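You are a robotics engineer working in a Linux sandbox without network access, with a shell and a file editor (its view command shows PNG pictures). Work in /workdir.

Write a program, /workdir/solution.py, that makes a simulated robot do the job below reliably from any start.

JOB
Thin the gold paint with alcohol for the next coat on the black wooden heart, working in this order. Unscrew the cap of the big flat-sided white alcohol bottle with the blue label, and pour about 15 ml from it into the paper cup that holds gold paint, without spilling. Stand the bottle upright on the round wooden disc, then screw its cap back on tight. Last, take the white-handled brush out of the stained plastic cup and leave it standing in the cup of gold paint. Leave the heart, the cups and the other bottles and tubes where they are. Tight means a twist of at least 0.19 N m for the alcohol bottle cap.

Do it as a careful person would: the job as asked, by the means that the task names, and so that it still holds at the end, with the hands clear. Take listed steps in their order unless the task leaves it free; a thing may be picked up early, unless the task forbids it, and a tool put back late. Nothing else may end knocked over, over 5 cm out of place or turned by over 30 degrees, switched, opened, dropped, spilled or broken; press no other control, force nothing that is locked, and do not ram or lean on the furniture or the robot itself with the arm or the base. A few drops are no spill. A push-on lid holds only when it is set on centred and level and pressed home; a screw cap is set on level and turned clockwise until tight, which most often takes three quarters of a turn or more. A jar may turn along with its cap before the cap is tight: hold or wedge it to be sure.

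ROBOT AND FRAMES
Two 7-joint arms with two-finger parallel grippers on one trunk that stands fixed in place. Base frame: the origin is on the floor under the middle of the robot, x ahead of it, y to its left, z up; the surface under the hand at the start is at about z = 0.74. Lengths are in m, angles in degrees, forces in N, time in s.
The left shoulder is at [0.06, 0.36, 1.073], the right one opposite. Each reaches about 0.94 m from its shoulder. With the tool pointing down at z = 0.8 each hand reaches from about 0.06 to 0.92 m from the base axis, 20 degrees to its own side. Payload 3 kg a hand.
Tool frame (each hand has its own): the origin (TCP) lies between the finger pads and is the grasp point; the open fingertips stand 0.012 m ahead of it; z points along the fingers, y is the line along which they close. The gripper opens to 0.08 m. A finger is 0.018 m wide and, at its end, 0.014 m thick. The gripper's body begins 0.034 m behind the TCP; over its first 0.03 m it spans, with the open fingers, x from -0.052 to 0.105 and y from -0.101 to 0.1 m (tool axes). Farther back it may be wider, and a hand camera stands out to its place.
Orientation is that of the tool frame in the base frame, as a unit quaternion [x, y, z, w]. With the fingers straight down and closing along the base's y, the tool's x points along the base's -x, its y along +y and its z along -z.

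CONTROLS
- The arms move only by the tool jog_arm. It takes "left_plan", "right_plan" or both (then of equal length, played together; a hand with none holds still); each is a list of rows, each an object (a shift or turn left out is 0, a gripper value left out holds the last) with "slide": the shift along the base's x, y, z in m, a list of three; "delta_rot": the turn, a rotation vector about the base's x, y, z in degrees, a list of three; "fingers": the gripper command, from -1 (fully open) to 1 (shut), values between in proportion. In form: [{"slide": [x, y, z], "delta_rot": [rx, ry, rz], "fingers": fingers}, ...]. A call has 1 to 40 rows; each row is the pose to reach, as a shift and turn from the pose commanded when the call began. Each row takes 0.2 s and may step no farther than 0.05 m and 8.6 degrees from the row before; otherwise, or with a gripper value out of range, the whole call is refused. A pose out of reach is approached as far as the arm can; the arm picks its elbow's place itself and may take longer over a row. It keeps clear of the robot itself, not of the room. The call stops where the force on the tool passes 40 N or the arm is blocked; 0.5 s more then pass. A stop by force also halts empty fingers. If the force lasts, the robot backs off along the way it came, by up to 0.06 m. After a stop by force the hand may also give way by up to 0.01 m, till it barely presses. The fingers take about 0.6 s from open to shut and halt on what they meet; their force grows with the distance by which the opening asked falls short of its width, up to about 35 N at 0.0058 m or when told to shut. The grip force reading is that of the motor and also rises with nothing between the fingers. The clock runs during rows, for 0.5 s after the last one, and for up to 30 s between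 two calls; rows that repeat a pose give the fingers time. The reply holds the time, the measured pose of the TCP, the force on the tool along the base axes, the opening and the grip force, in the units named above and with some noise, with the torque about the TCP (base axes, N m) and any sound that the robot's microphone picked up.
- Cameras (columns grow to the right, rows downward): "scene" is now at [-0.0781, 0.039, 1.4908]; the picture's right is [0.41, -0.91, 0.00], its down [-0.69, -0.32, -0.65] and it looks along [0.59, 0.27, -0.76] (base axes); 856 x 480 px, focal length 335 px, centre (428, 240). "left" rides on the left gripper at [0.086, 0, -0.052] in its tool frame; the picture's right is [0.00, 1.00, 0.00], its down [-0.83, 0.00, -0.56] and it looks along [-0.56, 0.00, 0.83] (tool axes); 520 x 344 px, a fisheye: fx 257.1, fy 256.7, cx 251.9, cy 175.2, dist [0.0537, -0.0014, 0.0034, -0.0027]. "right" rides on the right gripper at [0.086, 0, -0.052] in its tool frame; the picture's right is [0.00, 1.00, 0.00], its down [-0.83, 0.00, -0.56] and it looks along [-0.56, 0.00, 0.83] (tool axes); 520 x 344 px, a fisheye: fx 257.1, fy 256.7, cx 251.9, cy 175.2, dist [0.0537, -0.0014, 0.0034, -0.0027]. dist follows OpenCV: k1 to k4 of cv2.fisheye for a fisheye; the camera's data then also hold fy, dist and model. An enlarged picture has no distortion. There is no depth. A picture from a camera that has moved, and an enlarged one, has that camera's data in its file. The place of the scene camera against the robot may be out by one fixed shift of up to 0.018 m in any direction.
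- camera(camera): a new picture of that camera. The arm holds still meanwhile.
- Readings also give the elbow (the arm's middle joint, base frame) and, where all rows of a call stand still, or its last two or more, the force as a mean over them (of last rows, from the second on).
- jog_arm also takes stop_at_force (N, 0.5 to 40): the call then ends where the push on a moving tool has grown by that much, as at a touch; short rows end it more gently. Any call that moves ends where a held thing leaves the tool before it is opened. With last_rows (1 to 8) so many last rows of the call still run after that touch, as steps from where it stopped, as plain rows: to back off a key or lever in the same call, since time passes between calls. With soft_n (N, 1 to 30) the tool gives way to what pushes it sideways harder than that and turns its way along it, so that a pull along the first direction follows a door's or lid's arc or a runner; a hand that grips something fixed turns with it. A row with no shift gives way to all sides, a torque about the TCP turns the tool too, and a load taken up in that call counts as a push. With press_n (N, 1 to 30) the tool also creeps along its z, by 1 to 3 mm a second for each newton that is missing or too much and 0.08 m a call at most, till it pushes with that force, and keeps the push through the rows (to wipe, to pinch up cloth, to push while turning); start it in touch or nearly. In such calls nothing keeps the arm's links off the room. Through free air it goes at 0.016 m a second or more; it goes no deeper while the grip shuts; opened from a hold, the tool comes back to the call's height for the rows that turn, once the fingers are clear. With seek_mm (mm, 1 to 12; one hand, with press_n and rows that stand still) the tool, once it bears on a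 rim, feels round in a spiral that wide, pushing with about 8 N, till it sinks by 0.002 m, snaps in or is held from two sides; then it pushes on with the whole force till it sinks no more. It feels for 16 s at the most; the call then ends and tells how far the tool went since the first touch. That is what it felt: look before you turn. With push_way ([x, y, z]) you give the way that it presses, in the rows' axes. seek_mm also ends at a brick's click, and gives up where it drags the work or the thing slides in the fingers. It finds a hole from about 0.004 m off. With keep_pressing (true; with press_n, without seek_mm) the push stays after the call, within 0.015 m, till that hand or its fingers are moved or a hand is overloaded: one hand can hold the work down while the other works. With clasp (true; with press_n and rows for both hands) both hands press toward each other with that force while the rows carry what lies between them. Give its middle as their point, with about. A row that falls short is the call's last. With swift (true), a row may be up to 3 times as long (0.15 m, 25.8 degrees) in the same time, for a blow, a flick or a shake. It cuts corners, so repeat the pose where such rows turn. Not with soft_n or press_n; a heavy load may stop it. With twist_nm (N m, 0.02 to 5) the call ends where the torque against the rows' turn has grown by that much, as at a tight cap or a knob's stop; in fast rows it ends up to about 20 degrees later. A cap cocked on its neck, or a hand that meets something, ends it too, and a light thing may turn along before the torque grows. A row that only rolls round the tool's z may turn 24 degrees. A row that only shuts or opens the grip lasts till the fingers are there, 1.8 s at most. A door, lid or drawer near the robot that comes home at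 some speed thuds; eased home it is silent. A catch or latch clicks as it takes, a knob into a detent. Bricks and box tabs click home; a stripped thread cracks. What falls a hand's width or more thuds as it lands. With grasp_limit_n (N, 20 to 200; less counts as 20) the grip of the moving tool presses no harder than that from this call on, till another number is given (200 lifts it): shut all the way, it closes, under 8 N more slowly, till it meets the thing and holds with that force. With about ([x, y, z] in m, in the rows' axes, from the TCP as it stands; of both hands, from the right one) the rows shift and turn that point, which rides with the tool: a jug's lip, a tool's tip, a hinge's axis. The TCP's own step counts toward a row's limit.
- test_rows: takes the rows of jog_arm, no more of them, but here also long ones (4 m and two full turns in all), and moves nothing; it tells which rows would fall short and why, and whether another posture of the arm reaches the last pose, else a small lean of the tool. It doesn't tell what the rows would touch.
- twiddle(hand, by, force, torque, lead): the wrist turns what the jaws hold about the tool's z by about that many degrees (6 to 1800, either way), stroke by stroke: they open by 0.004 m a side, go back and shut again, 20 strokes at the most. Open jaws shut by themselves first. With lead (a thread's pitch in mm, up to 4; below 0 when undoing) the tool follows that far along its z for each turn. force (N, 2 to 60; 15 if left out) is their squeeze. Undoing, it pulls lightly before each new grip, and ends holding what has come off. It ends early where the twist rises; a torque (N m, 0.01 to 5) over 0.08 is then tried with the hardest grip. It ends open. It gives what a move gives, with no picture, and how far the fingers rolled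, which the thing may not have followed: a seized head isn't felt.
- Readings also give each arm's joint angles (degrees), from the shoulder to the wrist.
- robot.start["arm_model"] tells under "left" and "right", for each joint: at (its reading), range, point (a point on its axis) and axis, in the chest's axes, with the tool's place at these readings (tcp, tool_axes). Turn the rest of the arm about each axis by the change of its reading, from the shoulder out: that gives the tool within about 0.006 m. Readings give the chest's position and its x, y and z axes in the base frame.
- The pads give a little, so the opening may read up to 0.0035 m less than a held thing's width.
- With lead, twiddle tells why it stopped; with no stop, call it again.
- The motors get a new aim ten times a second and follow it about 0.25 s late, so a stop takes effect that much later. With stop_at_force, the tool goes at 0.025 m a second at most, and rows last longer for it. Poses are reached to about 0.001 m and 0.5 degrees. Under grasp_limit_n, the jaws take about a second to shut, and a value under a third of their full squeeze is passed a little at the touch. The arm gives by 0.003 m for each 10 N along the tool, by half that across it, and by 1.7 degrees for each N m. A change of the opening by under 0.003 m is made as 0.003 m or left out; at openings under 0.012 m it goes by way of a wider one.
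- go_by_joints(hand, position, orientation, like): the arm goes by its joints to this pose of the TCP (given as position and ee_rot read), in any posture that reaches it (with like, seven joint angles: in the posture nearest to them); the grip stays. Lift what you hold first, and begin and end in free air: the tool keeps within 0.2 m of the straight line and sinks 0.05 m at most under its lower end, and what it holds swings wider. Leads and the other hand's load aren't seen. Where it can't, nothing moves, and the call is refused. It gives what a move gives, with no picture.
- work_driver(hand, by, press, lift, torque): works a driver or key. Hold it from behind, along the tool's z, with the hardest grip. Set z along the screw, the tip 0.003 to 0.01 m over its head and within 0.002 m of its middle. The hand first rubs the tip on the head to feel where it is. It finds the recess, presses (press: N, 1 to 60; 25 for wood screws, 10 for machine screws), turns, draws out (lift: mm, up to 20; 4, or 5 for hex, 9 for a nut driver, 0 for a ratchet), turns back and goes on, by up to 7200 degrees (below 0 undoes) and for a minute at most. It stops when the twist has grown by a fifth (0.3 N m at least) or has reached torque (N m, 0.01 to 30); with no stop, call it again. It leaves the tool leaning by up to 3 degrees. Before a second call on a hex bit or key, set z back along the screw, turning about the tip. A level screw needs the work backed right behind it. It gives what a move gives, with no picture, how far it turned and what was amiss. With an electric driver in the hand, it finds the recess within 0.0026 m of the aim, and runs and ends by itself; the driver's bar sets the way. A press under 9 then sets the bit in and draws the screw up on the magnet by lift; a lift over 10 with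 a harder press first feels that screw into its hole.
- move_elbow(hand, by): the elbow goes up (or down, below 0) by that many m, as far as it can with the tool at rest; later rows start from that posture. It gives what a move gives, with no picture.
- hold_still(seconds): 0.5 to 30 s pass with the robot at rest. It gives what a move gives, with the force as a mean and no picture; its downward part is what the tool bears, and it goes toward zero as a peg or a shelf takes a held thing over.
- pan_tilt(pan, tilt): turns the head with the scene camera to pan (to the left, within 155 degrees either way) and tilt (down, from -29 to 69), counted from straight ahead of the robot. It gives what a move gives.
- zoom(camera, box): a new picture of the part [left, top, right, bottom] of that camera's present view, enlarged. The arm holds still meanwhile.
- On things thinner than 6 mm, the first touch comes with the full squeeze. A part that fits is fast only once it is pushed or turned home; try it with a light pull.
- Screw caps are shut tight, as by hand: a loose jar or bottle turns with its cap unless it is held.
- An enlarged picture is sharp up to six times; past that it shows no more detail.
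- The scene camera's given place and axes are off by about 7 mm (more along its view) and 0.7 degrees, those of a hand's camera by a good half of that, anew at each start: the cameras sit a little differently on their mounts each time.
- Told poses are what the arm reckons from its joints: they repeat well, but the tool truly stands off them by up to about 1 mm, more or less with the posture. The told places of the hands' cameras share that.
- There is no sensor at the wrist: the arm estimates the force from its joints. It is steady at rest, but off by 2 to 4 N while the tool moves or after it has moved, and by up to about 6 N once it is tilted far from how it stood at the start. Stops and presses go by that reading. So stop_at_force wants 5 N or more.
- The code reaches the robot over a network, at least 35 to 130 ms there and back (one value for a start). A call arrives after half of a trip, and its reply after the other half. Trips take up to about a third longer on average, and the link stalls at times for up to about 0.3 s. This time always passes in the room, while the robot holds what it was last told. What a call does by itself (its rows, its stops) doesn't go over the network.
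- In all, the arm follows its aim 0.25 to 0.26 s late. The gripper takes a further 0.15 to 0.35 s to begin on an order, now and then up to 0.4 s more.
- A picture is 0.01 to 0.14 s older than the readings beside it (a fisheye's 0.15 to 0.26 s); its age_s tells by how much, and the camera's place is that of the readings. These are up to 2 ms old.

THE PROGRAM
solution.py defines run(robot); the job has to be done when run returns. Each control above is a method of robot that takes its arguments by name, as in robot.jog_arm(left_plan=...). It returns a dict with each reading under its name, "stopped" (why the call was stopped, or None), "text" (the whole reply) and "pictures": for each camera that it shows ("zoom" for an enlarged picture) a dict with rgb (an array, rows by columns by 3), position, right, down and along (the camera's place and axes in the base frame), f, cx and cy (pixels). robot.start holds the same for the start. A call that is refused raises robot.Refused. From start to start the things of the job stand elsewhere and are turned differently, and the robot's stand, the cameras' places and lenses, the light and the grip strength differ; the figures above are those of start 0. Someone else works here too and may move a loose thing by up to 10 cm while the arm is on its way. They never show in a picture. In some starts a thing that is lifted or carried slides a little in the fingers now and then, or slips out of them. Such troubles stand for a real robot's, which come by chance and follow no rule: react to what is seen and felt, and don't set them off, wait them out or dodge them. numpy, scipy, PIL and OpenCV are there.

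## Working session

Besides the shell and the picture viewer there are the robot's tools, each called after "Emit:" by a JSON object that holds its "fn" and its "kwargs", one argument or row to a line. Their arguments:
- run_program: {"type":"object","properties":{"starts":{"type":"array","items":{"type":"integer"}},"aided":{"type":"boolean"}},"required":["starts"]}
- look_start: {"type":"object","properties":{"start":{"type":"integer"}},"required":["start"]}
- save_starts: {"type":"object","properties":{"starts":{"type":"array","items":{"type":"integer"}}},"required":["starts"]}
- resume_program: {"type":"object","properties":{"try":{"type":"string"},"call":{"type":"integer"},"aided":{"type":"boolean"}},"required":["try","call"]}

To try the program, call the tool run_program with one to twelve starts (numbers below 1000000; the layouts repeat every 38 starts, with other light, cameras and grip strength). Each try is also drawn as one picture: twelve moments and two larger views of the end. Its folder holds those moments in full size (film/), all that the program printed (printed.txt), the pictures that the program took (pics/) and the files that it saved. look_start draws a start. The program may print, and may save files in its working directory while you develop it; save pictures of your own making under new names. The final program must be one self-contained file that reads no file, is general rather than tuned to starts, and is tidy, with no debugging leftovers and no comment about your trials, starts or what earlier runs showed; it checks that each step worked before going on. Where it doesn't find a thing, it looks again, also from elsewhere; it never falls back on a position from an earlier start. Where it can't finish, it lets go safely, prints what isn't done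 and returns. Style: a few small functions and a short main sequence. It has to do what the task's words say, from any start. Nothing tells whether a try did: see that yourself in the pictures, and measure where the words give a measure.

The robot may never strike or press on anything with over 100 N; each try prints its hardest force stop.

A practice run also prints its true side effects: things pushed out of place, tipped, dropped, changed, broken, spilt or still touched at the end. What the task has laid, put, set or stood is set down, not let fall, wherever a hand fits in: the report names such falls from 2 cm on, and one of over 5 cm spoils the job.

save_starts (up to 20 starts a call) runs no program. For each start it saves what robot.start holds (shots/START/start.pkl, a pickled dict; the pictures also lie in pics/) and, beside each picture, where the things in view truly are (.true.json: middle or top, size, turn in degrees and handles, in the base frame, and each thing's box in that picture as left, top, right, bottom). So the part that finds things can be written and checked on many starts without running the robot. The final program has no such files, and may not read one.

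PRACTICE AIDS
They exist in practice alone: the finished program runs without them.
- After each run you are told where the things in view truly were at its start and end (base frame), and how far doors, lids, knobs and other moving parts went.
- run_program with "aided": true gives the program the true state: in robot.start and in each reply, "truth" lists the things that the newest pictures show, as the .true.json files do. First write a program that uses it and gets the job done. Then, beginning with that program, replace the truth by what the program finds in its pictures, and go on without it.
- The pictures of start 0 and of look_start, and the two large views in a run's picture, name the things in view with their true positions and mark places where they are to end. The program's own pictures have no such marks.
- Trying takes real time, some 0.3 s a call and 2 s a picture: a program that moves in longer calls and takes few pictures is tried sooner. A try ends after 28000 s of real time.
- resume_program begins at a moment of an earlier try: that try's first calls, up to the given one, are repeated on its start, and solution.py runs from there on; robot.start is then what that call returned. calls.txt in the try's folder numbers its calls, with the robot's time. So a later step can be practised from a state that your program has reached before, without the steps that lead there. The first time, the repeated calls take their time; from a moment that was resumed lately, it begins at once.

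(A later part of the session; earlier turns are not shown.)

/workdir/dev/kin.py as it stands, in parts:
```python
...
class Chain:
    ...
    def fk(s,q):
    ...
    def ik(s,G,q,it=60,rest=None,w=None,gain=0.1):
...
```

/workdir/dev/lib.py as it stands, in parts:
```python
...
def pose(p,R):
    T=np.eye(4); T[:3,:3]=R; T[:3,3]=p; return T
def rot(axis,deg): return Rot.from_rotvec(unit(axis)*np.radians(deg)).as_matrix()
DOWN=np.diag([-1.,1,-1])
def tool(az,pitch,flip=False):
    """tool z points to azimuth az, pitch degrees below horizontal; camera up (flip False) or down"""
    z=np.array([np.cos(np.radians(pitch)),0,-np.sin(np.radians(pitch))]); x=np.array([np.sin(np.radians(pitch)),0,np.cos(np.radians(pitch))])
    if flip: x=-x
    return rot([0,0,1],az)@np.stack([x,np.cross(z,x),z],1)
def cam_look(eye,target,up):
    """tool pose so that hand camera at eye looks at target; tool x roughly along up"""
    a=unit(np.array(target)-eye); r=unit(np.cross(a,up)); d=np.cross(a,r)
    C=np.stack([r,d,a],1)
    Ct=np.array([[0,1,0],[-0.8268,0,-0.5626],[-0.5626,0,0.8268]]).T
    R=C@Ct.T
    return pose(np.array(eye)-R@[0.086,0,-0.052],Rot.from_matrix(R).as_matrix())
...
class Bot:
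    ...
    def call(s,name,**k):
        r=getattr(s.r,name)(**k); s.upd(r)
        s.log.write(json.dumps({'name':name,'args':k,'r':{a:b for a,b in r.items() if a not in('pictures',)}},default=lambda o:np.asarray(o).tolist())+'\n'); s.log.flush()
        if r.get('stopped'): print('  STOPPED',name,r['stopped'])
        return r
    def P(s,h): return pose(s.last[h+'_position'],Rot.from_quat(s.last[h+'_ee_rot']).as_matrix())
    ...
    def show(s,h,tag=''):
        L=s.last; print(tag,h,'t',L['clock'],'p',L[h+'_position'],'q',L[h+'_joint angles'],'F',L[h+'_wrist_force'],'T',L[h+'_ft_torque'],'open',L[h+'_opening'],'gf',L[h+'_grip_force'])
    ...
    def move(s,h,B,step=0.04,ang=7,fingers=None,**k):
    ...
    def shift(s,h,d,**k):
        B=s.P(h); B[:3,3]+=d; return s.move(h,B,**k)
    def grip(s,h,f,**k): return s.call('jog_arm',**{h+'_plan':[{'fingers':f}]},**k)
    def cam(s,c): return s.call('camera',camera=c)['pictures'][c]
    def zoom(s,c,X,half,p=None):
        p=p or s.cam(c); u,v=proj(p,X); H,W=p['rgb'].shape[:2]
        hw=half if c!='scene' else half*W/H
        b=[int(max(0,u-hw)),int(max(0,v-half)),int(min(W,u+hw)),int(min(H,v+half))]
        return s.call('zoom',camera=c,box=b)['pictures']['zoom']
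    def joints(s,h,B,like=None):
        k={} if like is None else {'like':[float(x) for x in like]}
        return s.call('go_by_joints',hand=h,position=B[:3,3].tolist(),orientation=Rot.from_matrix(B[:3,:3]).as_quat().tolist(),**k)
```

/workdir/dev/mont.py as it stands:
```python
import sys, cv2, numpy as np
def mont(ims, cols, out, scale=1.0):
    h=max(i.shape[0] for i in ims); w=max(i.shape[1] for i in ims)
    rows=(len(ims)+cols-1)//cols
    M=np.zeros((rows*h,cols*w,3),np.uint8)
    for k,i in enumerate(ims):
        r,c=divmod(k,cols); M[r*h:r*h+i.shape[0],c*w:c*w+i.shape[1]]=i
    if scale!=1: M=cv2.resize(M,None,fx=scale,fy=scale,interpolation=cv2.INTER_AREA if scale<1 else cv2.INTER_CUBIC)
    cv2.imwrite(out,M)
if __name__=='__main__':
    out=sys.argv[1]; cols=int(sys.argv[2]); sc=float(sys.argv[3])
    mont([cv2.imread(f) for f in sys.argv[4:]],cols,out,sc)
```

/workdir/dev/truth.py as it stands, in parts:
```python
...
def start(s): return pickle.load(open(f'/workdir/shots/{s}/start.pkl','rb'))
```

```bash
cd /workdir; cat $(ls -d runs/* | tail -1)/printed.txt
```

```text
moved 0 4.5 [ 24.6 -27.5  -5.2 152.6   6.8  25.3 -16. ] [-0.003, -0.397, 1.3911] fkerr [ 0.      0.0001 -0.    ]
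 held 7.1 [ 24.5 -27.4  -5.1 152.5   6.7  25.5 -15.8] [-0.003, -0.397, 1.3911] fkerr [ 0.      0.0003 -0.0004]
 wiggled 9.9 [ 24.4 -27.4  -5.  152.6   6.7  25.4 -15.8] [-0.0029, -0.396, 1.391] fkerr [-0.0002 -0.0005 -0.0005]
 wiggled 12.7 [ 24.4 -27.4  -5.  152.6   6.8  25.4 -15.8] [-0.003, -0.397, 1.3909] fkerr [-0.     -0.0003 -0.0008]
  part 14.0 [ 45.8 -26.8 -19.5 156.3  22.6  12.3 -36.5] [0.029, -0.4321, 1.3899] fkerr [ 0.0003 -0.0009 -0.0004]
  part 15.4 [ 81.  -31.3 -46.6 156.8  36.   -0.5 -59.5] [0.1007, -0.4839, 1.372] fkerr [-0.0003  0.0001 -0.    ]
  part 16.5 [108.6 -47.2 -70.2 156.2  30.3 -10.9 -73.9] [0.2011, -0.537, 1.3078] fkerr [-0.     -0.0001 -0.0002]
  part 17.7 [121.9 -63.1 -82.6 153.4  19.  -12.5 -85.4] [0.2759, -0.5519, 1.225] fkerr [ 0.0003 -0.0003 -0.0007]
moved 1 17.7 [121.9 -63.1 -82.6 153.4  19.  -12.5 -85.4] [0.2759, -0.5519, 1.225] fkerr [ 0.0003 -0.0003 -0.0007]
 held 20.3 [121.9 -63.2 -82.6 153.4  19.  -12.6 -85.3] [0.2759, -0.5519, 1.225] fkerr [ 0.0003 -0.0001 -0.0001]
 wiggled 23.2 [121.9 -63.1 -82.6 153.5  18.6 -12.7 -84.9] [0.2759, -0.5519, 1.225] fkerr [-0.  0. -0.]
 wiggled 26.0 [121.8 -63.1 -82.7 153.6  18.1 -12.6 -84.5] [0.2759, -0.5519, 1.225] fkerr [-0.0005 -0.0002 -0.0003]
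moved 2 27.6 [120.8 -63.  -87.6 139.1  12.2  30.8 -93.4] [0.274, -0.5581, 1.219] fkerr [ 0.0002 -0.0003 -0.0005]
 held 30.1 [120.7 -63.  -87.5 139.2  12.3  30.5 -93.4] [0.274, -0.5588, 1.2189] fkerr [ 0.0008 -0.0006  0.0001]
 wiggled 32.9 [120.8 -63.1 -87.6 139.2  12.2  30.5 -93.3] [0.274, -0.5588, 1.2189] fkerr [ 0.0005 -0.0004 -0.0004]
 wiggled 35.7 [120.7 -63.2 -87.6 139.2  12.1  30.5 -93.2] [0.274, -0.5588, 1.2189] fkerr [ 0.0011 -0.001  -0.0002]
  part 36.9 [116.9 -61.9 -85.2 145.4  16.   11.5 -89. ] [0.2579, -0.569, 1.2277] fkerr [ 0.0005 -0.0005 -0.0005]
  part 38.0 [117.7 -60.  -83.9 149.   20.   -9.1 -83.8] [0.258, -0.5599, 1.2389] fkerr [-0.0008  0.0005  0.0001]
  part 39.2 [123.2 -57.6 -85.3 149.1  23.7 -29.7 -77.8] [0.2731, -0.535, 1.248] fkerr [-0.0002 -0.0001 -0.0002]
  move err right 0.0234 11.3 oached as far as the arm can: row 2 (row 2: joint 6 at its end (1 is at the shoulder); short by 0.011 m and 5.0 degrees)
right joints allow a turn about the tool's z of: [170.0, -180.0]
chest position: [-0.0001, -0.0001, 1.0728]
chest axes: [[1.0, 0.0, 0.0], [0.0, 1.0, -0.0001], [0.0, 0.0001, 1.0]]

  part 40.3 [124.9 -41.3 -93.1 149.8   4.7 -32.6 -47.2] [0.249, -0.487, 1.307] fkerr [-0.0001 -0.0002 -0.0005]
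  move err right 0.0541 27.2 pproached as far as the arm can: row 1 (row 1: joint 6 at its end (1 is at the shoulder); short by 0.006 m and 4.0 degrees)
right joints allow a turn about the tool's z of: [170.0, -190.0]
chest position: [-0.0, -0.0001, 1.0728]
chest axes: [[1.0, 0.0, 0.0], [0.0, 1.0, -0.0001], [0.0, 0.0001, 1.0]]

  part 41.1 [124.9 -39.8 -92.4 149.4   8.4 -32.7 -47.8] [0.2451, -0.4811, 1.3131] fkerr [ 0.0006 -0.001  -0.0004]
moved 3 41.1 [124.9 -39.8 -92.4 149.4   8.4 -32.7 -47.8] [0.2451, -0.4811, 1.3131] fkerr [ 0.0006 -0.001  -0.0004]
 held 43.7 [125.  -39.8 -92.4 149.4   8.4 -32.7 -47.8] [0.2449, -0.481, 1.314] fkerr [ 0.0001  0.0001 -0.0003]
 wiggled 46.5 [125.1 -39.7 -92.6 149.3   8.1 -32.7 -47.5] [0.245, -0.4799, 1.314] fkerr [-0.0001  0.     -0.0002]
 wiggled 49.2 [125.1 -39.6 -92.7 149.3   7.9 -32.7 -47.3] [0.245, -0.4799, 1.314] fkerr [ 0.0003 -0.0001 -0.0002]
moved 4 53.0 [ 163.6  -54.7 -111.    67.   -45.7   96.9   22.9] [0.3462, -0.364, 1.232] fkerr [-0.0004 -0.0005 -0.0006]
 held 56.3 [ 163.6  -54.7 -111.    67.   -45.7   96.8   22.9] [0.345, -0.3639, 1.2319] fkerr [ 0.     -0.0003 -0.0006]
 wiggled 59.0 [ 163.6  -54.8 -110.9   67.   -45.8   96.9   23. ] [0.3459, -0.3639, 1.2309] fkerr [-0.0003 -0.0001 -0.0004]
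 wiggled 61.8 [ 163.4  -54.8 -110.7   67.1  -45.9   96.9   23. ] [0.346, -0.3652, 1.2311] fkerr [-0.     -0.0001 -0.    ]
moved 5 64.5 [ 144.4  -56.1 -123.    77.7  -87.    29.8   52.2] [0.3341, -0.471, 1.2119] fkerr [-0.0001 -0.0009 -0.0007]
 held 67.1 [ 144.4  -56.1 -123.    77.7  -87.1   29.8   52.2] [0.3341, -0.471, 1.2119] fkerr [-0.0001 -0.0008 -0.0004]
 wiggled 69.8 [ 144.3  -56.3 -122.8   77.6  -87.3   29.9   52.2] [0.334, -0.4712, 1.211] fkerr [ 0.0001 -0.0012 -0.0006]
 wiggled 72.6 [ 144.2  -56.4 -122.5   77.6  -87.5   30.    52.2] [0.334, -0.4719, 1.2111] fkerr [ 0.0002 -0.0007  0.0004]
moved 6 74.5 [132.7 -86.  -98.4  79.3 -69.7  13.  -15.8] [0.3339, -0.5372, 1.0831] fkerr [ 0.     -0.0001 -0.0003]
 held 77.1 [132.7 -86.  -98.4  79.3 -69.8  12.9 -15.6] [0.3339, -0.5372, 1.0831] fkerr [-0.0001 -0.0005 -0.    ]
 wiggled 79.9 [132.7 -85.9 -98.5  79.3 -69.6  12.8 -15.8] [0.3339, -0.5372, 1.0831] fkerr [ 0.     -0.0008  0.0002]
 wiggled 82.7 [132.7 -85.7 -98.6  79.3 -69.3  12.8 -15.8] [0.334, -0.5372, 1.084] fkerr [ 0.0004 -0.0012 -0.0001]
moved 7 85.8 [ 151.1  -59.1 -117.9   79.2 -127.7   67.2  101.2] [0.3501, -0.4372, 1.202] fkerr [ 0.0001 -0.0001 -0.0005]
 held 88.3 [ 151.   -59.1 -117.9   79.2 -127.7   67.1  101.1] [0.3501, -0.4372, 1.202] fkerr [ 0.0001 -0.0007 -0.0003]
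 wiggled 91.1 [ 150.9  -59.2 -117.7   79.2 -127.9   67.2  101. ] [0.3499, -0.438, 1.202] fkerr [ 0.0004 -0.001   0.0002]
 wiggled 93.9 [ 150.8  -59.3 -117.4   79.2 -128.    67.4  100.9] [0.3499, -0.438, 1.202] fkerr [ 0.0002 -0.001   0.0008]
like [[ 23.3317 -27.2556  -3.8028 152.4645   8.1566  25.4193 -16.9698]] [0.]
gbj 98.2 [ 23.3 -27.2  -3.8 152.5   8.2  25.4 -16.9] [-0.0032, -0.3929, 1.3919] fkerr [ 0.0001 -0.0009 -0.0005]
8.2, 25.4, -16.9]
right_elbow: [-0.0032, -0.3929, 1.3919]
chest position: [-0.0001, -0.0002, 1.0728]
chest axes: [[1.0, 0.0, 0.0001], [0.0, 1.0, 0.0], [-0.0001, 0.0, 1.0]]
head pan, tilt: [12.4, 44.5]
 held 100.8 [ 23.3 -27.2  -3.8 152.4   8.1  25.4 -16.8] [-0.0032, -0.3929, 1.3919] fkerr [ 0.0004 -0.0007  0.0001]
 shift 101.6 [ 22.8 -28.8  -3.4 150.6   7.5  28.9 -16.1] [-0.0119, -0.395, 1.3899] fkerr [-0.0004 -0.0001 -0.0002]
 shift slow 104.4 [ 23.3 -27.2  -3.8 152.5   8.1  25.4 -16.9] [-0.004, -0.393, 1.3918] fkerr [ 0.0001 -0.0006 -0.0007]
like [[  8.8585 -27.5145  11.342  151.7801  22.4158  27.1789 -27.1535]] [0.]
gbj 105.6 [  9.6 -27.4  10.6 151.8  21.7  27.  -26.6] [-0.0149, -0.3569, 1.3908] fkerr [ 0.0001 -0.0005 -0.0005]
7.0, -26.6]
right_elbow: [-0.0149, -0.3569, 1.3908]
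chest position: [-0.0001, 0.0001, 1.0728]
chest axes: [[1.0, 0.0, 0.0001], [0.0, 1.0, -0.0003], [-0.0001, 0.0003, 1.0]]
head pan, tilt: [12.4, 44.5]
 held 108.1 [  9.6 -27.4  10.5 151.8  21.6  27.  -26.5] [-0.0149, -0.3569, 1.3908] fkerr [ 0.0004 -0.0008 -0.0003]
 shift 108.9 [  9.  -29.   10.5 150.   20.5  30.4 -25.5] [-0.024, -0.3581, 1.3892] fkerr [ 0.0003 -0.0007  0.0001]
 shift slow 111.7 [  9.8 -27.4  10.4 151.8  21.5  27.  -26.4] [-0.0151, -0.358, 1.391] fkerr [-0.      0.0001  0.    ]
like [[ 40.2488 -29.0758 -21.9393 152.3959 -10.5578  25.5919  -3.5748]] [0.]
gbj 113.3 [ 39.2 -28.9 -20.9 152.5  -9.5  25.5  -4.3] [0.012, -0.4371, 1.3869] fkerr [-0.0003 -0.0005 -0.0006]
2.5, -9.5, 25.5, -4.3]
right_elbow: [0.012, -0.4371, 1.3869]
chest position: [-0.0, -0.0001, 1.0728]
chest axes: [[1.0, 0.0, 0.0], [0.0, 1.0, -0.0001], [0.0, 0.0001, 1.0]]
head pan, tilt: [12.4, 44.5]
 held 115.9 [ 39.1 -28.9 -20.8 152.4  -9.4  25.5  -4.4] [0.012, -0.4371, 1.3869] fkerr [ 0.0003 -0.0005  0.0003]
 shift 116.7 [ 38.9 -30.5 -20.  150.5  -9.2  29.   -4.2] [0.0049, -0.4408, 1.3849] fkerr [ 0.0002 -0.0001  0.0004]
 shift slow 119.5 [ 38.9 -28.8 -20.6 152.5  -9.1  25.4  -4.6] [0.0131, -0.4358, 1.387] fkerr [-0.0002 -0.0005 -0.0003]
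like [[ 41.3991 -23.6033 -23.7614 147.8101  -6.7748  24.6683  -7.5976]] [0.]
gbj 120.4 [ 41.2 -23.6 -23.6 147.7  -6.5  24.8  -7.8] [0.039, -0.4221, 1.3929] fkerr [ 0.0003 -0.0005  0.0004]
like [[ 43.9968 -18.4635 -26.967  142.9596  -3.2704  24.3401 -11.3037]] [0.]
gbj 121.4 [ 43.7 -18.4 -26.7 143.   -3.   24.4 -11.5] [0.064, -0.4068, 1.3958] fkerr [-0.0002 -0.0004 -0.0001]
like [[ 46.6637 -13.2834 -30.1982 137.8421   1.4433  24.5317 -15.7553]] [0.]
gbj 122.3 [ 46.3 -13.2 -29.9 137.8   1.7  24.6 -16. ] [0.088, -0.3901, 1.3969] fkerr [ 0.0003 -0.0002  0.0002]
like [[  24.3717  -27.2928   -4.9048  152.4815    7.0684   25.358  -196.1842]] [0.]
gbj 127.3 [  26.   -27.5   -6.7  152.6    5.3   25.3 -195.1] [-0.001, -0.401, 1.391] fkerr [-0.0002  0.0001 -0.0003]
5.004948377609253
```

```bash
cd /workdir; cat >> dev/kin.py <<'E'
def best_ik(c,Gs,n=60,seed=0,near=None):
    """posture at Gs[0] from which the dense path Gs is tracked with best joint margin"""
    rng=np.random.default_rng(seed); q=rng.uniform(c.lo,c.hi,(n,7))*0.7; q[:,3]=100
    q,e=c.ik(np.repeat(Gs[:1],n,0),q); q0=q.copy(); sc=np.where(e<1e-3,0,-1e3)+60.
    for G in Gs:
        q,e=c.ik(np.repeat([G],n,0),q,it=6); T,P,A=c.fk(q)
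        m=np.minimum(q-c.lo,c.hi-q).min(1); sc=np.minimum(sc,np.where(e<1e-3,np.minimum(m,30)+40*(P[:,3,2]-1.1)+100*np.minimum(0,P[:,4,2]-0.9),-1e3))
    if near is not None: sc=sc-0.02*np.abs(q0-near).sum(1)
    i=sc.argmax(); print('best_ik',sc[i].round(1),q0[i].round(),q[i].round()); return q0[i]
def dense(keys,step=0.03,ang=8):
    out=[keys[0]]
    for A,B in zip(keys,keys[1:]):
        d=B[:3,3]-A[:3,3]; w=Rot.from_matrix(B[:3,:3]@A[:3,:3].T).as_rotvec(degrees=True)
        n=int(max(1,np.ceil(np.linalg.norm(d)/step),np.ceil(np.linalg.norm(w)/ang)))
        for i in range(1,n+1):
            T=np.eye(4); T[:3,3]=A[:3,3]+d*i/n; T[:3,:3]=Rot.from_rotvec(w*i/n,degrees=True).as_matrix()@A[:3,:3]; out.append(T)
    return np.array(out)
def up(T,z): T=T.copy(); T[2,3]+=z; return T
def back(T,d): T=T.copy(); T[:3,3]-=d*T[:3,2]; return T
E
cat > solution.py <<'E'
import sys; sys.path.insert(0,'/workdir/dev')
from lib import *; from kin import *
def run(robot):
    b=Bot(robot); C={h:Chain(robot.start,h) for h in('left','right')}
    B=np.array(b.T['alcohol bottle']['centre']); yaw=b.T['alcohol bottle']['yaw']
    b.move('right',pose([0.4,-0.45,1.15],DOWN))
    az=-16; R=tool(az,48); G=back(pose([B[0],B[1],0.903],R),0.003)
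    spot=np.array([0.42,-0.02]); baz=70
    turn=baz-yaw
    G2=back(pose([*spot,0.903],tool(az+turn,48)),0.003)
    keys=[back(up(G,0.05),0.08),back(G,0.04),G,up(G,0.05),up(back(G,0.1),0.14),up(G2,0.22),G2]
    q=best_ik(C['left'],dense(keys))
    b.joints('left',keys[0],q); b.cam('left')
    b.move('left',keys[1]); b.cam('left'); b.move('left',G,step=0.01); b.cam('left'); b.show('left')
    b.grip('left',1); b.show('left','gripped'); b.cam('left')
    for K in keys[3:-1]: b.move('left',K,step=0.025); b.show('left'); b.cam('left'); print(b.T['alcohol bottle'])
    b.move('left',up(G2,0.01)); b.show('left')
    b.move('left',up(G2,-0.01),step=0.002,stop_at_force=6); b.show('left','down')
    b.grip('left',-1); b.move('left',back(b.P('left'),0.1)); b.cam('left'); print(b.T['alcohol bottle'])
    Bt=b.T['alcohol bottle']; c=np.array(Bt['centre']); baz=Bt['yaw']
    Top=pose([c[0],c[1],0.905],rot([0,0,1],baz+180)@DOWN)
    q=best_ik(C['left'],dense([up(Top,0.1),Top])); b.joints('left',up(Top,0.12),q)
    u=np.array([np.cos(np.radians(baz)),np.sin(np.radians(baz)),0])
    H=pose(np.array([c[0],c[1],0.74+0.09])-0.024*u,tool(baz,22,True))
    pre=H.copy(); pre[:3,3]-=0.06*u
    q=best_ik(C['right'],dense([up(pre,0.15),pre,H]))
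    b.joints('right',up(pre,0.15),q); b.move('right',pre); b.cam('right'); b.move('right',H,step=0.01); b.cam('right'); b.show('right')
    b.grip('right',1); b.show('right','gripped')
    b.cam('left'); b.move('left',Top,step=0.015); b.cam('left'); b.cam('scene'); b.zoom('scene',c+[0,0,0.05],60)
    r=b.call('twiddle',hand='left',by=-900,force=30,torque=1.0,lead=-3); print(r['text'])
    b.cam('left'); print(b.T['alcohol bottle cap'],b.T['alcohol bottle']); b.zoom('scene',c+[0,0,0.05],60)
E
```

```text
(no output)
```

Emit:
{"fn": "run_program", "kwargs": {
  "starts": [13],
  "aided": true
}}

```text
start 13: the program ran to its end; ended at 82 s after 37 calls; force stops 0; side effects: alcohol bottle is still touched; alcohol bottle/cap is still touched; picture: runs/006_start13/film.png
truly, at the start (base frame, m): alcohol bottle middle [0.93, 0.114, 0.823], turned 92.0 degrees; gold paint cup middle [0.499, 0.133, 0.768], turned 99.0 degrees; round blank middle [0.35, -0.15, 0.743], turned -14.0 degrees; art brush middle [0.822, 0.133, 0.814], turned 179.0 degrees; gold paint flip lid middle [0.532, -0.154, 0.836], turned to -0.0 degrees (shut 0.0, open 150.0); pearl paint flip lid middle [0.557, -0.098, 0.836], turned to -0.0 degrees (shut 0.0, open 150.0); gold paint cap middle [0.532, -0.154, 0.824], turned -1.0 degrees; pearl paint cap middle [0.557, -0.098, 0.824], turned -5.0 degrees; gold paint bottle middle [0.532, -0.154, 0.784], turned -1.0 degrees; pearl paint bottle middle [0.557, -0.098, 0.784], turned -5.0 degrees; texture paste tube middle [0.68, 0.189, 0.837], turned 169.0 degrees; red paint tube middle [0.623, 0.16, 0.83], turned 173.0 degrees; red stir stick middle [0.577, 0.046, 0.791], turned -20.0 degrees; portion cup middle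 [0.694, -0.17, 0.766], turned 161.0 degrees; tote lid middle [0.525, 0.645, 0.886], turned -90.0 degrees; portion cup middle [0.691, -0.299, 0.766], turned 157.0 degrees
truly, at the end (base frame, m): alcohol bottle middle [0.42, -0.021, 0.823], turned 70.0 degrees; gold paint cup middle [0.499, 0.133, 0.768], turned 99.0 degrees; round blank middle [0.35, -0.15, 0.743], turned -14.0 degrees; art brush middle [0.822, 0.133, 0.814], turned 179.0 degrees; alcohol bottle cap middle [0.42, -0.02, 0.911], turned -130.0 degrees; pearl paint flip lid middle [0.557, -0.098, 0.836], turned to -0.0 degrees (shut 0.0, open 150.0); pearl paint cap middle [0.557, -0.098, 0.824], turned -5.0 degrees; gold paint cap middle [0.532, -0.154, 0.824], turned -1.0 degrees; gold paint flip lid middle [0.532, -0.154, 0.836], turned to -0.0 degrees (shut 0.0, open 150.0); pearl paint bottle middle [0.557, -0.098, 0.784], turned -5.0 degrees; red stir stick middle [0.577, 0.046, 0.791], turned -20.0 degrees; red paint cup middle [0.585, 0.061, 0.768], turned -6.0 degrees; red paint tube middle [0.623, 0.16, 0.83], turned 173.0 degrees; tube cap middle [0.623, 0.16, 0.751], turned 173.0 degrees; portion cup middle [0.694, -0.17, 0.766], turned 161.0 degrees; silver paint cup middle [0.714, 0.105, 0.768], turned -14.0 degrees
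truly, parts that move: gold paint flip lid turns from 0 (shut) to 150 (open) degrees: -0 at the start, -0 to -0 on the way, -0 at the end; pearl paint flip lid turns from 0 (shut) to 150 (open) degrees: -0 at the start, -0 to -0 on the way, -0 at the end; box lid turns from 0 (shut) to 170 (open) degrees: -0 at the start, -0 to -0 on the way, -0 at the end
name': 'alcohol bottle', 'centre': [0.421, -0.021, 1.046], 'size': [0.076, 0.051, 0.166], 'yaw': 70.0, 'tilt': 1, 'foot_top_z': [0.962, 1.129]}
 left t 21.2 p [0.4184, -0.0184, 0.9149] q [-31.9, 25.2, 72.0, 139.9, -124.8, 21.6, -69.4] F [2.7, -0.5, -3.9] T [-0.17, 0.04, 0.11] open 0.0281 gf 42.1
  STOPPED jog_arm stopped in row 8 (left hand): the force on the tool changed by as much as was asked; the commanded pose now lies on the row's line, as far along as the tool got
  move err left 0.0096 0.0 
down left t 23.3 p [0.4182, -0.0192, 0.9048] q [-30.2, 27.4, 70.3, 139.8, -126.7, 23.5, -68.7] F [0.6, -1.9, -0.4] T [0.05, -0.14, 0.26] open 0.0281 gf 41.9
{'name': 'alcohol bottle', 'centre': [0.42, -0.021, 0.823], 'size': [0.076, 0.051, 0.166], 'yaw': 70.0, 'tilt': 0, 'foot_top_z': [0.74, 0.906]}
best_ik 40.7 [ 51.   0.  -5. 128.   0.  51. -63.] [ 51.  11.  -5. 132.   1.  37. -64.]
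best_ik 24.3 [ -91.   35.  117.  160.  122.   21. -169.] [ -30.   35.   55.  147.  134.   40. -193.]
 right t 39.3 p [0.4116, -0.0436, 0.8303] q [-29.6, 34.2, 54.8, 147.0, 134.6, 39.9, -192.1] F [0.3, -1.7, 1.4] T [0.27, -0.21, 0.02] open 0.0799 gf 0.0
gripped right t 41.2 p [0.4115, -0.0436, 0.8305] q [-29.6, 34.2, 54.7, 147.0, 134.6, 40.0, -192.2] F [0.0, -1.6, 1.5] T [0.27, -0.22, 0.01] open 0.0505 gf 42.2
  STOPPED twiddle it has come off its thread and is still held
clock: 81.8
left_position: [0.4199, -0.0202, 0.9144]
left_ee_rot: [-0.423, 0.906, -0.004, 0.002]
left_wrist_force: [0.1, 0.6, -1.1]
left_ft_torque: [-0.07, 0.08, -0.1]
left_opening: 0.0281
left_grip_force: 25.1
left_joint angles: [39.4, 9.3, 7.2, 132.7, -1.9, 37.7, 98.0]
left_elbow: [0.1549, 0.2691, 1.372]
right_position: [0.4115, -0.0436, 0.8304]
right_ee_rot: [-0.475, 0.68, 0.32, 0.458]
right_wrist_force: [-0.7, -1.0, 0.6]
right_ft_torque: [0.29, -0.23, -0.05]
right_opening: 0.0505
right_grip_force: 42.1
right_joint angles: [-29.6, 34.2, 54.7, 147.0, 134.6, 40.0, -192.1]
right_elbow: [0.282, -0.4079, 1.308]
chest position: [-0.0, -0.0002, 1.0728]
chest axes: [[1.0, 0.0, 0.0], [0.0, 1.0, 0.0], [0.0, 0.0, 1.0]]
head pan, tilt: [12.4, 44.5]
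fingers rolled: -520.0
strokes: 4
stopped: it has come off its thread and is still held
{'name': 'alcohol bottle cap', 'centre': [0.42, -0.02, 0.911], 'size': [0.029, 0.029, 0.015], 'yaw': -130.0, 'tilt': 0, 'foot_top_z': [0.904, 0.919]} {'name': 'alcohol bottle', 'centre': [0.42, -0.021, 0.823], 'size': [0.076, 0.051, 0.166], 'yaw': 70.0, 'tilt': 0, 'foot_top_z': [0.74, 0.906]}
```

```bash
cd /workdir; cat $(ls -d runs/* | tail -1)/printed.txt
```

```text
best_ik 16.5 [ -23.   63.   61.   73.  -78.   36. -144.] [ -31.   28.   71.  140. -126.   24.  -70.]
 left t 9.7 p [0.9277, 0.1152, 0.9054] q [-7.5, 79.7, 52.8, 46.6, -73.4, 32.3, -154.5] F [2.3, -0.4, -1.0] T [-0.09, -0.01, 0.1] open 0.0799 gf 0.0
gripped left t 11.1 p [0.9279, 0.1147, 0.9055] q [-7.5, 79.7, 52.7, 46.6, -73.4, 31.9, -154.3] F [0.8, 0.2, -0.5] T [-0.08, -0.06, 0.12] open 0.0281 gf 42.1
 left t 12.2 p [0.9278, 0.1149, 0.9553] q [-8.9, 74.8, 54.0, 49.3, -70.8, 35.3, -155.1] F [2.2, -2.4, -4.0] T [0.15, -0.15, 0.25] open 0.0281 gf 42.4
{'name': 'alcohol bottle', 'centre': [0.93, 0.114, 0.873], 'size': [0.076, 0.051, 0.166], 'yaw': 92.0, 'tilt': 0, 'foot_top_z': [0.789, 0.956]}
 left t 14.4 p [0.8636, 0.1329, 1.1179] q [-25.6, 54.0, 65.2, 73.9, -68.4, 42.5, -149.1] F [-0.4, -0.7, -3.6] T [-0.01, -0.22, 0.07] open 0.0281 gf 42.0
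{'name': 'alcohol bottle', 'centre': [0.866, 0.132, 1.036], 'size': [0.076, 0.051, 0.166], 'yaw': 92.0, 'tilt': 0, 'foot_top_z': [0.953, 1.119]}
 left t 18.9 p [0.4188, -0.0192, 1.1268] q [-75.8, 35.7, 124.5, 142.3, -73.8, 32.9, -118.8] F [2.3, 0.0, -3.8] T [-0.11, -0.14, 0.05] open 0.0281 gf 41.5
{'name': 'alcohol bottle', 'centre': [0.421, -0.021, 1.046], 'size': [0.076, 0.051, 0.166], 'yaw': 70.0, 'tilt': 1, 'foot_top_z': [0.962, 1.129]}
 left t 21.2 p [0.4184, -0.0184, 0.9149] q [-31.9, 25.2, 72.0, 139.9, -124.8, 21.6, -69.4] F [2.7, -0.5, -3.9] T [-0.17, 0.04, 0.11] open 0.0281 gf 42.1
  STOPPED jog_arm stopped in row 8 (left hand): the force on the tool changed by as much as was asked; the commanded pose now lies on the row's line, as far along as the tool got
  move err left 0.0096 0.0 
down left t 23.3 p [0.4182, -0.0192, 0.9048] q [-30.2, 27.4, 70.3, 139.8, -126.7, 23.5, -68.7] F [0.6, -1.9, -0.4] T [0.05, -0.14, 0.26] open 0.0281 gf 41.9
{'name': 'alcohol bottle', 'centre': [0.42, -0.021, 0.823], 'size': [0.076, 0.051, 0.166], 'yaw': 70.0, 'tilt': 0, 'foot_top_z': [0.74, 0.906]}
best_ik 40.7 [ 51.   0.  -5. 128.   0.  51. -63.] [ 51.  11.  -5. 132.   1.  37. -64.]
best_ik 24.3 [ -91.   35.  117.  160.  122.   21. -169.] [ -30.   35.   55.  147.  134.   40. -193.]
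 right t 39.3 p [0.4116, -0.0436, 0.8303] q [-29.6, 34.2, 54.8, 147.0, 134.6, 39.9, -192.1] F [0.3, -1.7, 1.4] T [0.27, -0.21, 0.02] open 0.0799 gf 0.0
gripped right t 41.2 p [0.4115, -0.0436, 0.8305] q [-29.6, 34.2, 54.7, 147.0, 134.6, 40.0, -192.2] F [0.0, -1.6, 1.5] T [0.27, -0.22, 0.01] open 0.0505 gf 42.2
  STOPPED twiddle it has come off its thread and is still held
clock: 81.8
left_position: [0.4199, -0.0202, 0.9144]
left_ee_rot: [-0.423, 0.906, -0.004, 0.002]
left_wrist_force: [0.1, 0.6, -1.1]
left_ft_torque: [-0.07, 0.08, -0.1]
left_opening: 0.0281
left_grip_force: 25.1
left_joint angles: [39.4, 9.3, 7.2, 132.7, -1.9, 37.7, 98.0]
left_elbow: [0.1549, 0.2691, 1.372]
right_position: [0.4115, -0.0436, 0.8304]
right_ee_rot: [-0.475, 0.68, 0.32, 0.458]
right_wrist_force: [-0.7, -1.0, 0.6]
right_ft_torque: [0.29, -0.23, -0.05]
right_opening: 0.0505
right_grip_force: 42.1
right_joint angles: [-29.6, 34.2, 54.7, 147.0, 134.6, 40.0, -192.1]
right_elbow: [0.282, -0.4079, 1.308]
chest position: [-0.0, -0.0002, 1.0728]
chest axes: [[1.0, 0.0, 0.0], [0.0, 1.0, 0.0], [0.0, 0.0, 1.0]]
head pan, tilt: [12.4, 44.5]
fingers rolled: -520.0
strokes: 4
stopped: it has come off its thread and is still held
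{'name': 'alcohol bottle cap', 'centre': [0.42, -0.02, 0.911], 'size': [0.029, 0.029, 0.015], 'yaw': -130.0, 'tilt': 0, 'foot_top_z': [0.904, 0.919]} {'name': 'alcohol bottle', 'centre': [0.42, -0.021, 0.823], 'size': [0.076, 0.051, 0.166], 'yaw': 70.0, 'tilt': 0, 'foot_top_z': [0.74, 0.906]}
```

View /workdir/runs/006_start13/film.png

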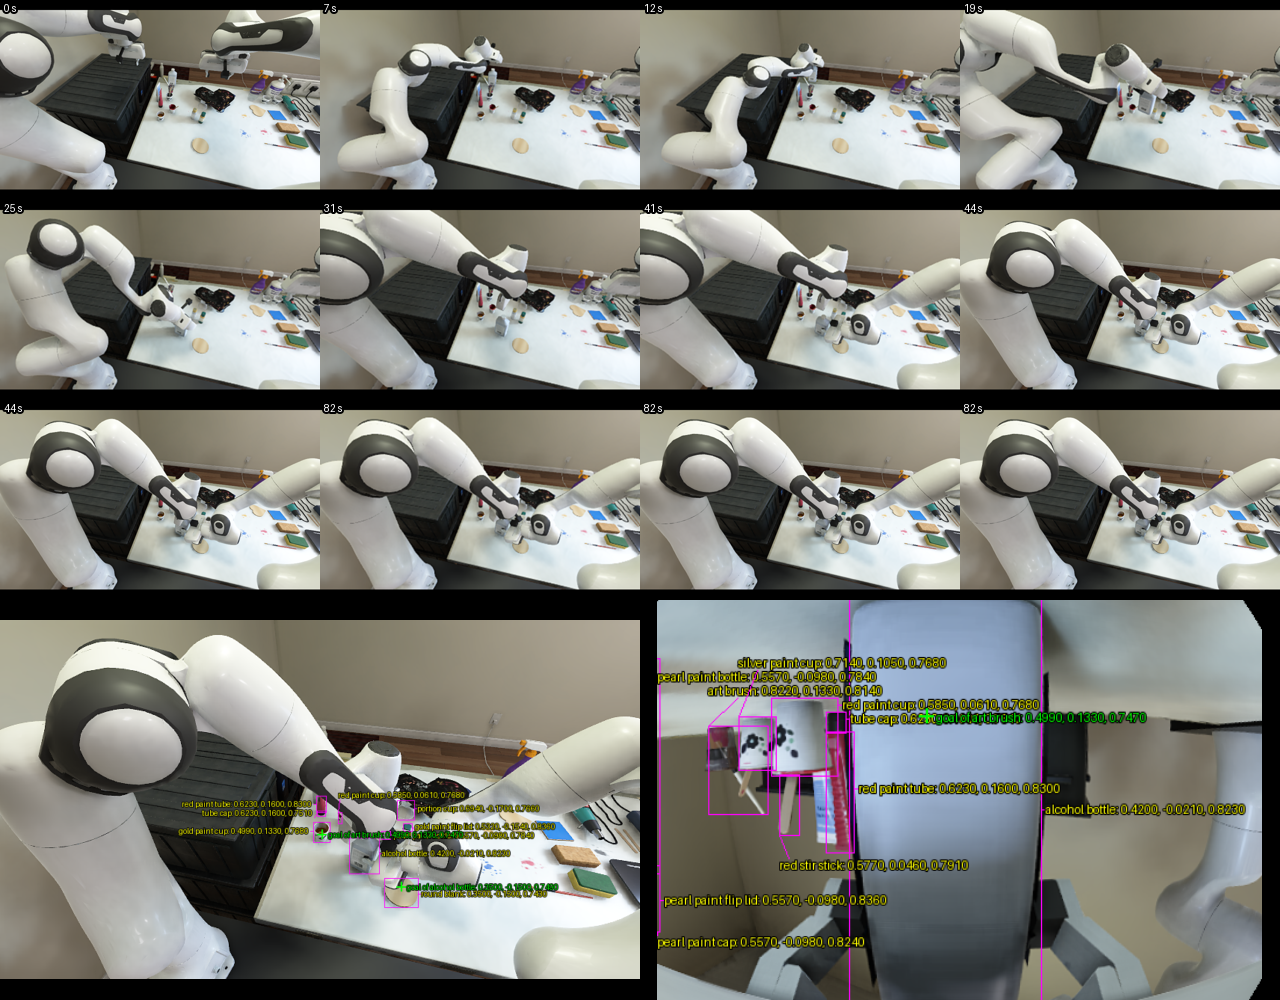

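```bash
cd /workdir; ls runs/006_start13/pics/*.png | xargs -n1 basename | tr '\n' ' '; python3 dev/mont.py dev/m0.png 4 0.8 $(ls runs/006_start13/pics/*_{left,right}.png | grep -v 000_ | sort)
```

```text
000_left.png 000_right.png 000_scene.png 004_left.png 006_left.png 008_left.png 010_left.png 013_left.png 015_left.png 018_left.png 024_left.png 030_right.png 032_right.png 035_left.png 037_left.png 038_scene.png 039_scene.png 040_zoom.png 043_left.png 044_scene.png 045_zoom.png 
```

View /workdir/dev/m0.png

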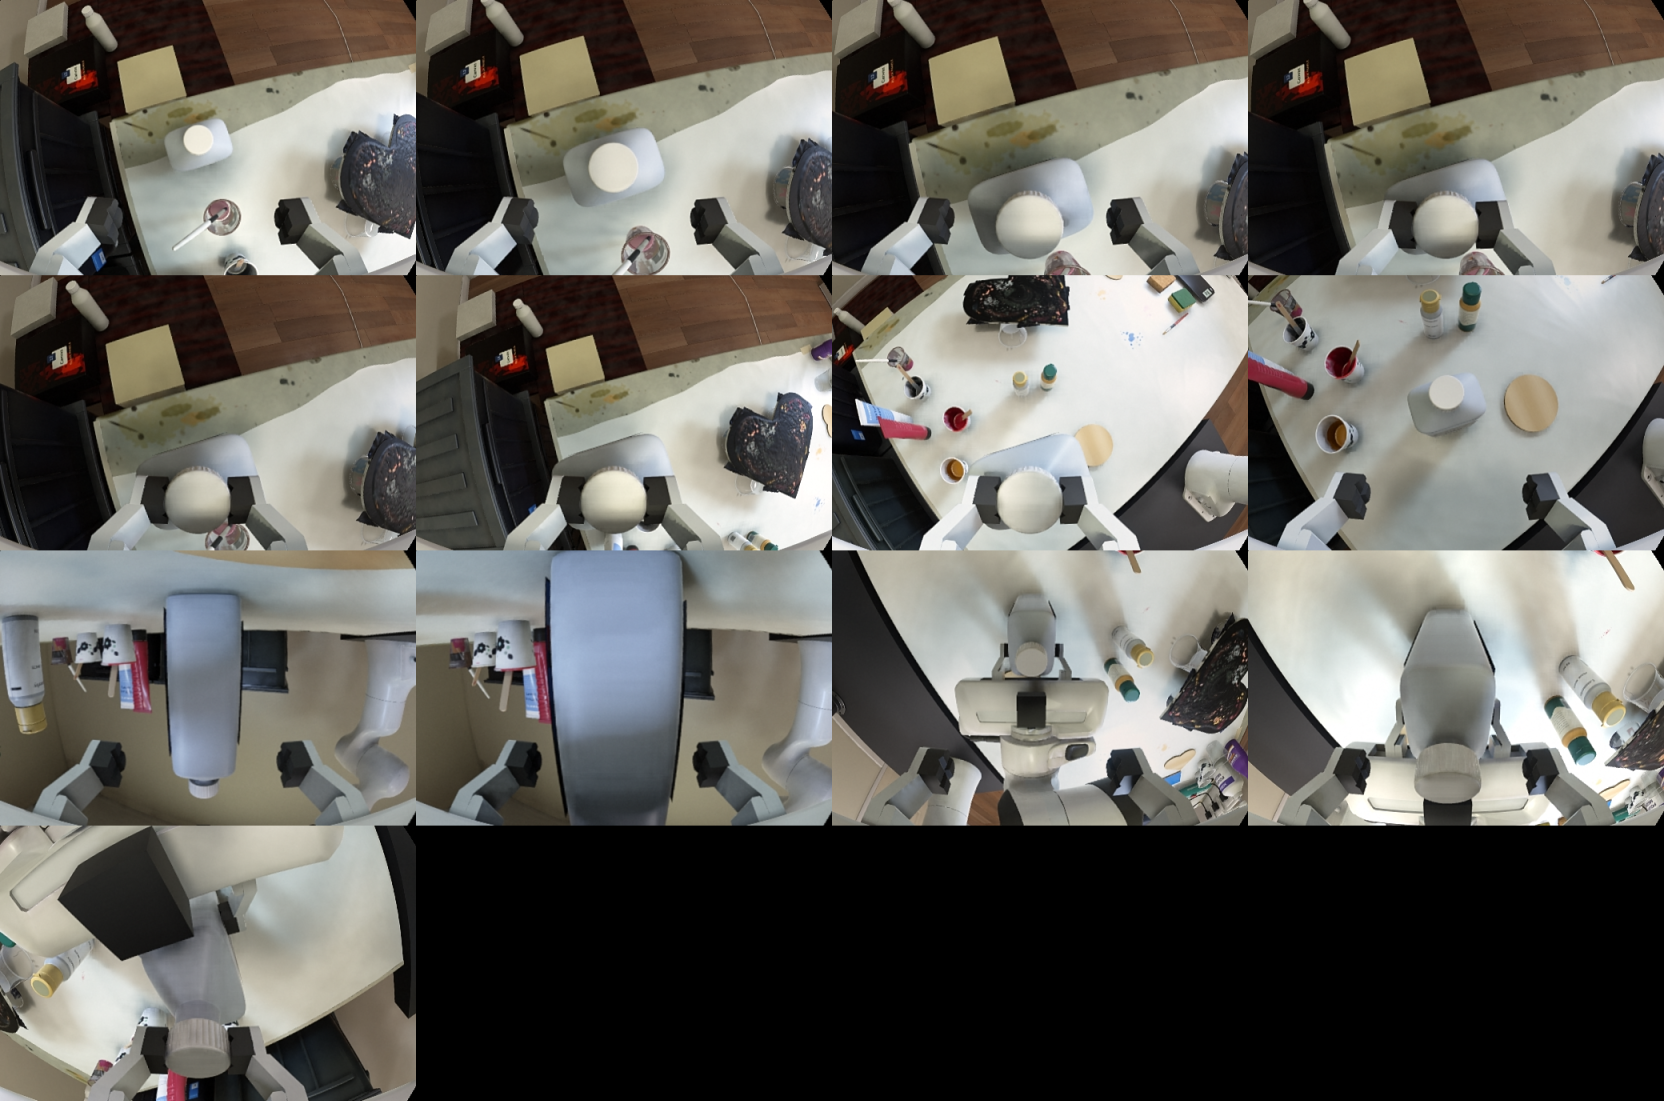

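```bash
cd /workdir; tail -8 runs/006_start13/calls.txt; cat > solution.py <<'E'
import sys; sys.path.insert(0,'/workdir/dev')
from lib import *; from kin import *; import truth
def run(robot):
    print(list(robot.start))
    b=Bot(robot); st=truth.start(13); C={h:Chain(st,h) for h in('left','right')}
    b.call('hold_still',seconds=0.5)
    b.shift('left',[0,0,0.02],step=0.005); b.shift('left',[0,0,0.10]); b.zoom('left',[0.42,-0.02,0.9],45)
    cup=np.array([0.499,0.133,0.796])
    X=np.linalg.inv(b.P('right'))@pose([0.42,-0.021,0.74],rot([0,0,1],70))
    V=cam_look(cup+[0.02,0.17,0.26],cup,[0,-1,0])
    q=best_ik(C['left'],dense([V,V]),near=b.q('left')); b.shift('left',[0,0.1,0.08]); b.joints('left',V,q)
    def P(th,z=0.87):
        R=rot([0,0,1],70)@rot([0,1,0],th); lip=np.array([cup[0],cup[1],z])-0.005*np.array([np.cos(1.22),np.sin(1.22),0])
        return pose(lip-R@[0.011,0,0.166],R)@np.linalg.inv(X)
    b.shift('right',[0,0,0.1]); b.move('right',P(30,0.95)); b.move('right',P(45,0.90),ang=3); b.show('right')
    p=b.cam('left'); b.zoom('left',cup+[0,0,0.02],50,p)
    for th in range(48,100,3):
        r=b.move('right',P(th,max(0.85,0.755+0.166*np.cos(np.radians(th))+0.027*np.sin(np.radians(th)))),ang=1); b.zoom('left',cup+[0,0,0.02],50,p); print(th,b.last['clock'],b.T['gold paint cup'],b.T['alcohol bottle'],r['text'].split('head pan')[1])
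        if th==75: break
E
```

```text
30 43.7 s camera
31 43.8 s camera
32 43.9 s camera
33 44.0 s zoom
34 81.8 s twiddle
35 81.9 s camera
36 82.0 s camera
37 82.1 s zoom
```

Emit:
{"fn": "resume_program", "kwargs": {
  "try": "runs/006_start13",
  "call": 42,
  "aided": true
}}

```text
refused: call: 1 to 37 in that try
```

Emit:
{"fn": "resume_program", "kwargs": {
  "try": "runs/006_start13",
  "call": 37,
  "aided": true
}}

```text
start 13: the program ran to its end; ended at 111 s after 32 calls; force stops 4, the hardest at 47 N; side effects: alcohol bottle is still touched; alcohol bottle/cap is still touched; picture: runs/007_start13/film.png
truly, at the start (base frame, m): alcohol bottle middle [0.93, 0.114, 0.823], turned 92.0 degrees; gold paint cup middle [0.499, 0.133, 0.768], turned 99.0 degrees; round blank middle [0.35, -0.15, 0.743], turned -14.0 degrees; art brush middle [0.822, 0.133, 0.814], turned 179.0 degrees; gold paint flip lid middle [0.532, -0.154, 0.836], turned to -0.0 degrees (shut 0.0, open 150.0); pearl paint flip lid middle [0.557, -0.098, 0.836], turned to -0.0 degrees (shut 0.0, open 150.0); gold paint cap middle [0.532, -0.154, 0.824], turned -1.0 degrees; pearl paint cap middle [0.557, -0.098, 0.824], turned -5.0 degrees; gold paint bottle middle [0.532, -0.154, 0.784], turned -1.0 degrees; pearl paint bottle middle [0.557, -0.098, 0.784], turned -5.0 degrees; texture paste tube middle [0.68, 0.189, 0.837], turned 169.0 degrees; red paint tube middle [0.623, 0.16, 0.83], turned 173.0 degrees; red stir stick middle [0.577, 0.046, 0.791], turned -20.0 degrees; portion cup middle [0.694, -0.17, 0.766], turned 161.0 degrees; tote lid middle [0.525, 0.645, 0.886], turned -90.0 degrees; portion cup middle [0.691, -0.299, 0.766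], turned 157.0 degrees
truly, at the end (base frame, m): alcohol bottle middle [0.475, 0.09, 0.823], turned 74.0 degrees; gold paint cup middle [0.503, 0.149, 0.768], turned 92.0 degrees; round blank middle [0.35, -0.15, 0.743], turned -14.0 degrees; art brush middle [0.822, 0.133, 0.814], turned 179.0 degrees; alcohol bottle cap middle [0.511, 0.285, 0.956], turned -79.0 degrees; red stir stick middle [0.577, 0.046, 0.791], turned -20.0 degrees; red paint cup middle [0.585, 0.061, 0.768], turned -6.0 degrees; pearl paint flip lid middle [0.557, -0.098, 0.836], turned to -0.0 degrees (shut 0.0, open 150.0); pearl paint cap middle [0.557, -0.098, 0.824], turned -5.0 degrees; pearl paint bottle middle [0.557, -0.098, 0.784], turned -5.0 degrees; red paint tube middle [0.623, 0.16, 0.83], turned 173.0 degrees; gold paint flip lid middle [0.532, -0.154, 0.836], turned to -0.0 degrees (shut 0.0, open 150.0); gold paint cap middle [0.532, -0.154, 0.824], turned -1.0 degrees; gold paint bottle middle [0.532, -0.154, 0.784], turned -1.0 degrees; texture paste tube middle [0.68, 0.189, 0.837], turned 169.0 degrees; tube cap middle [0.623, 0.16, 0.751], turned 173.0 degrees
truly, parts that move: gold paint flip lid turns from 0 (shut) to 150 (open) degrees: -0 at the start, -0 to -0 on the way, -0 at the end; pearl paint flip lid turns from 0 (shut) to 150 (open) degrees: -0 at the start, -0 to -0 on the way, -0 at the end; box lid turns from 0 (shut) to 170 (open) degrees: -0 at the start, -0 to -0 on the way, -0 at the end
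0003, 1.073]
chest axes: [[1.0, 0.0, 0.0003], [0.0, 1.0, 0.0002], [-0.0003, -0.0002, 1.0]]

66 106.2 {'name': 'gold paint cup', 'centre': [0.503, 0.147, 0.768], 'size': [0.054, 0.054, 0.056], 'yaw': 95.0, 'tilt': 0, 'foot_top_z': [0.74, 0.796]} {'name': 'alcohol bottle', 'centre': [0.477, 0.087, 0.823], 'size': [0.076, 0.051, 0.166], 'yaw': 73.0, 'tilt': 0, 'foot_top_z': [0.74, 0.906]} , tilt: [12.4, 44.5]
stops so far: 4, the hardest at 47 N
  move err right 0.0272 19.9 s far as the arm can: row 4 (row 4: joint 5, 6 at its end (1 is at the shoulder); short by 0.003 m and 3.0 degrees)
right joints allow a turn about the tool's z of: [310.0, -20.0]
chest position: [-0.0006, -0.0004, 1.073]
chest axes: [[1.0, 0.0, 0.0004], [0.0, 1.0, 0.0003], [-0.0004, -0.0003, 1.0]]

69 107.6 {'name': 'gold paint cup', 'centre': [0.503, 0.148, 0.768], 'size': [0.054, 0.054, 0.056], 'yaw': 94.0, 'tilt': 0, 'foot_top_z': [0.74, 0.796]} {'name': 'alcohol bottle', 'centre': [0.477, 0.088, 0.823], 'size': [0.076, 0.051, 0.166], 'yaw': 73.0, 'tilt': 0, 'foot_top_z': [0.74, 0.906]} , tilt: [12.4, 44.5]
stops so far: 4, the hardest at 47 N
  move err right 0.0207 22.8 s far as the arm can: row 4 (row 4: joint 5, 6 at its end (1 is at the shoulder); short by 0.003 m and 3.0 degrees)
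right joints allow a turn about the tool's z of: [310.0, -20.0]
chest position: [-0.0006, -0.0003, 1.073]
chest axes: [[1.0, 0.0, 0.0004], [0.0, 1.0, 0.0002], [-0.0004, -0.0002, 1.0]]

72 109.1 {'name': 'gold paint cup', 'centre': [0.503, 0.149, 0.768], 'size': [0.054, 0.054, 0.056], 'yaw': 92.0, 'tilt': 0, 'foot_top_z': [0.74, 0.796]} {'name': 'alcohol bottle', 'centre': [0.476, 0.09, 0.823], 'size': [0.076, 0.051, 0.166], 'yaw': 74.0, 'tilt': 0, 'foot_top_z': [0.74, 0.906]} , tilt: [12.4, 44.5]
stops so far: 4, the hardest at 47 N
  move err right 0.0161 24.9 s far as the arm can: row 4 (row 4: joint 5, 6 at its end (1 is at the shoulder); short by 0.003 m and 3.0 degrees)
right joints allow a turn about the tool's z of: [310.0, -20.0]
chest position: [-0.0006, -0.0003, 1.073]
chest axes: [[1.0, 0.0, 0.0004], [0.0, 1.0, 0.0002], [-0.0004, -0.0002, 1.0]]

75 110.5 {'name': 'gold paint cup', 'centre': [0.503, 0.149, 0.768], 'size': [0.054, 0.054, 0.056], 'yaw': 92.0, 'tilt': 0, 'foot_top_z': [0.74, 0.796]} {'name': 'alcohol bottle', 'centre': [0.475, 0.09, 0.823], 'size': [0.076, 0.051, 0.166], 'yaw': 74.0, 'tilt': 0, 'foot_top_z': [0.74, 0.906]} , tilt: [12.4, 44.5]
stops so far: 4, the hardest at 47 N
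```

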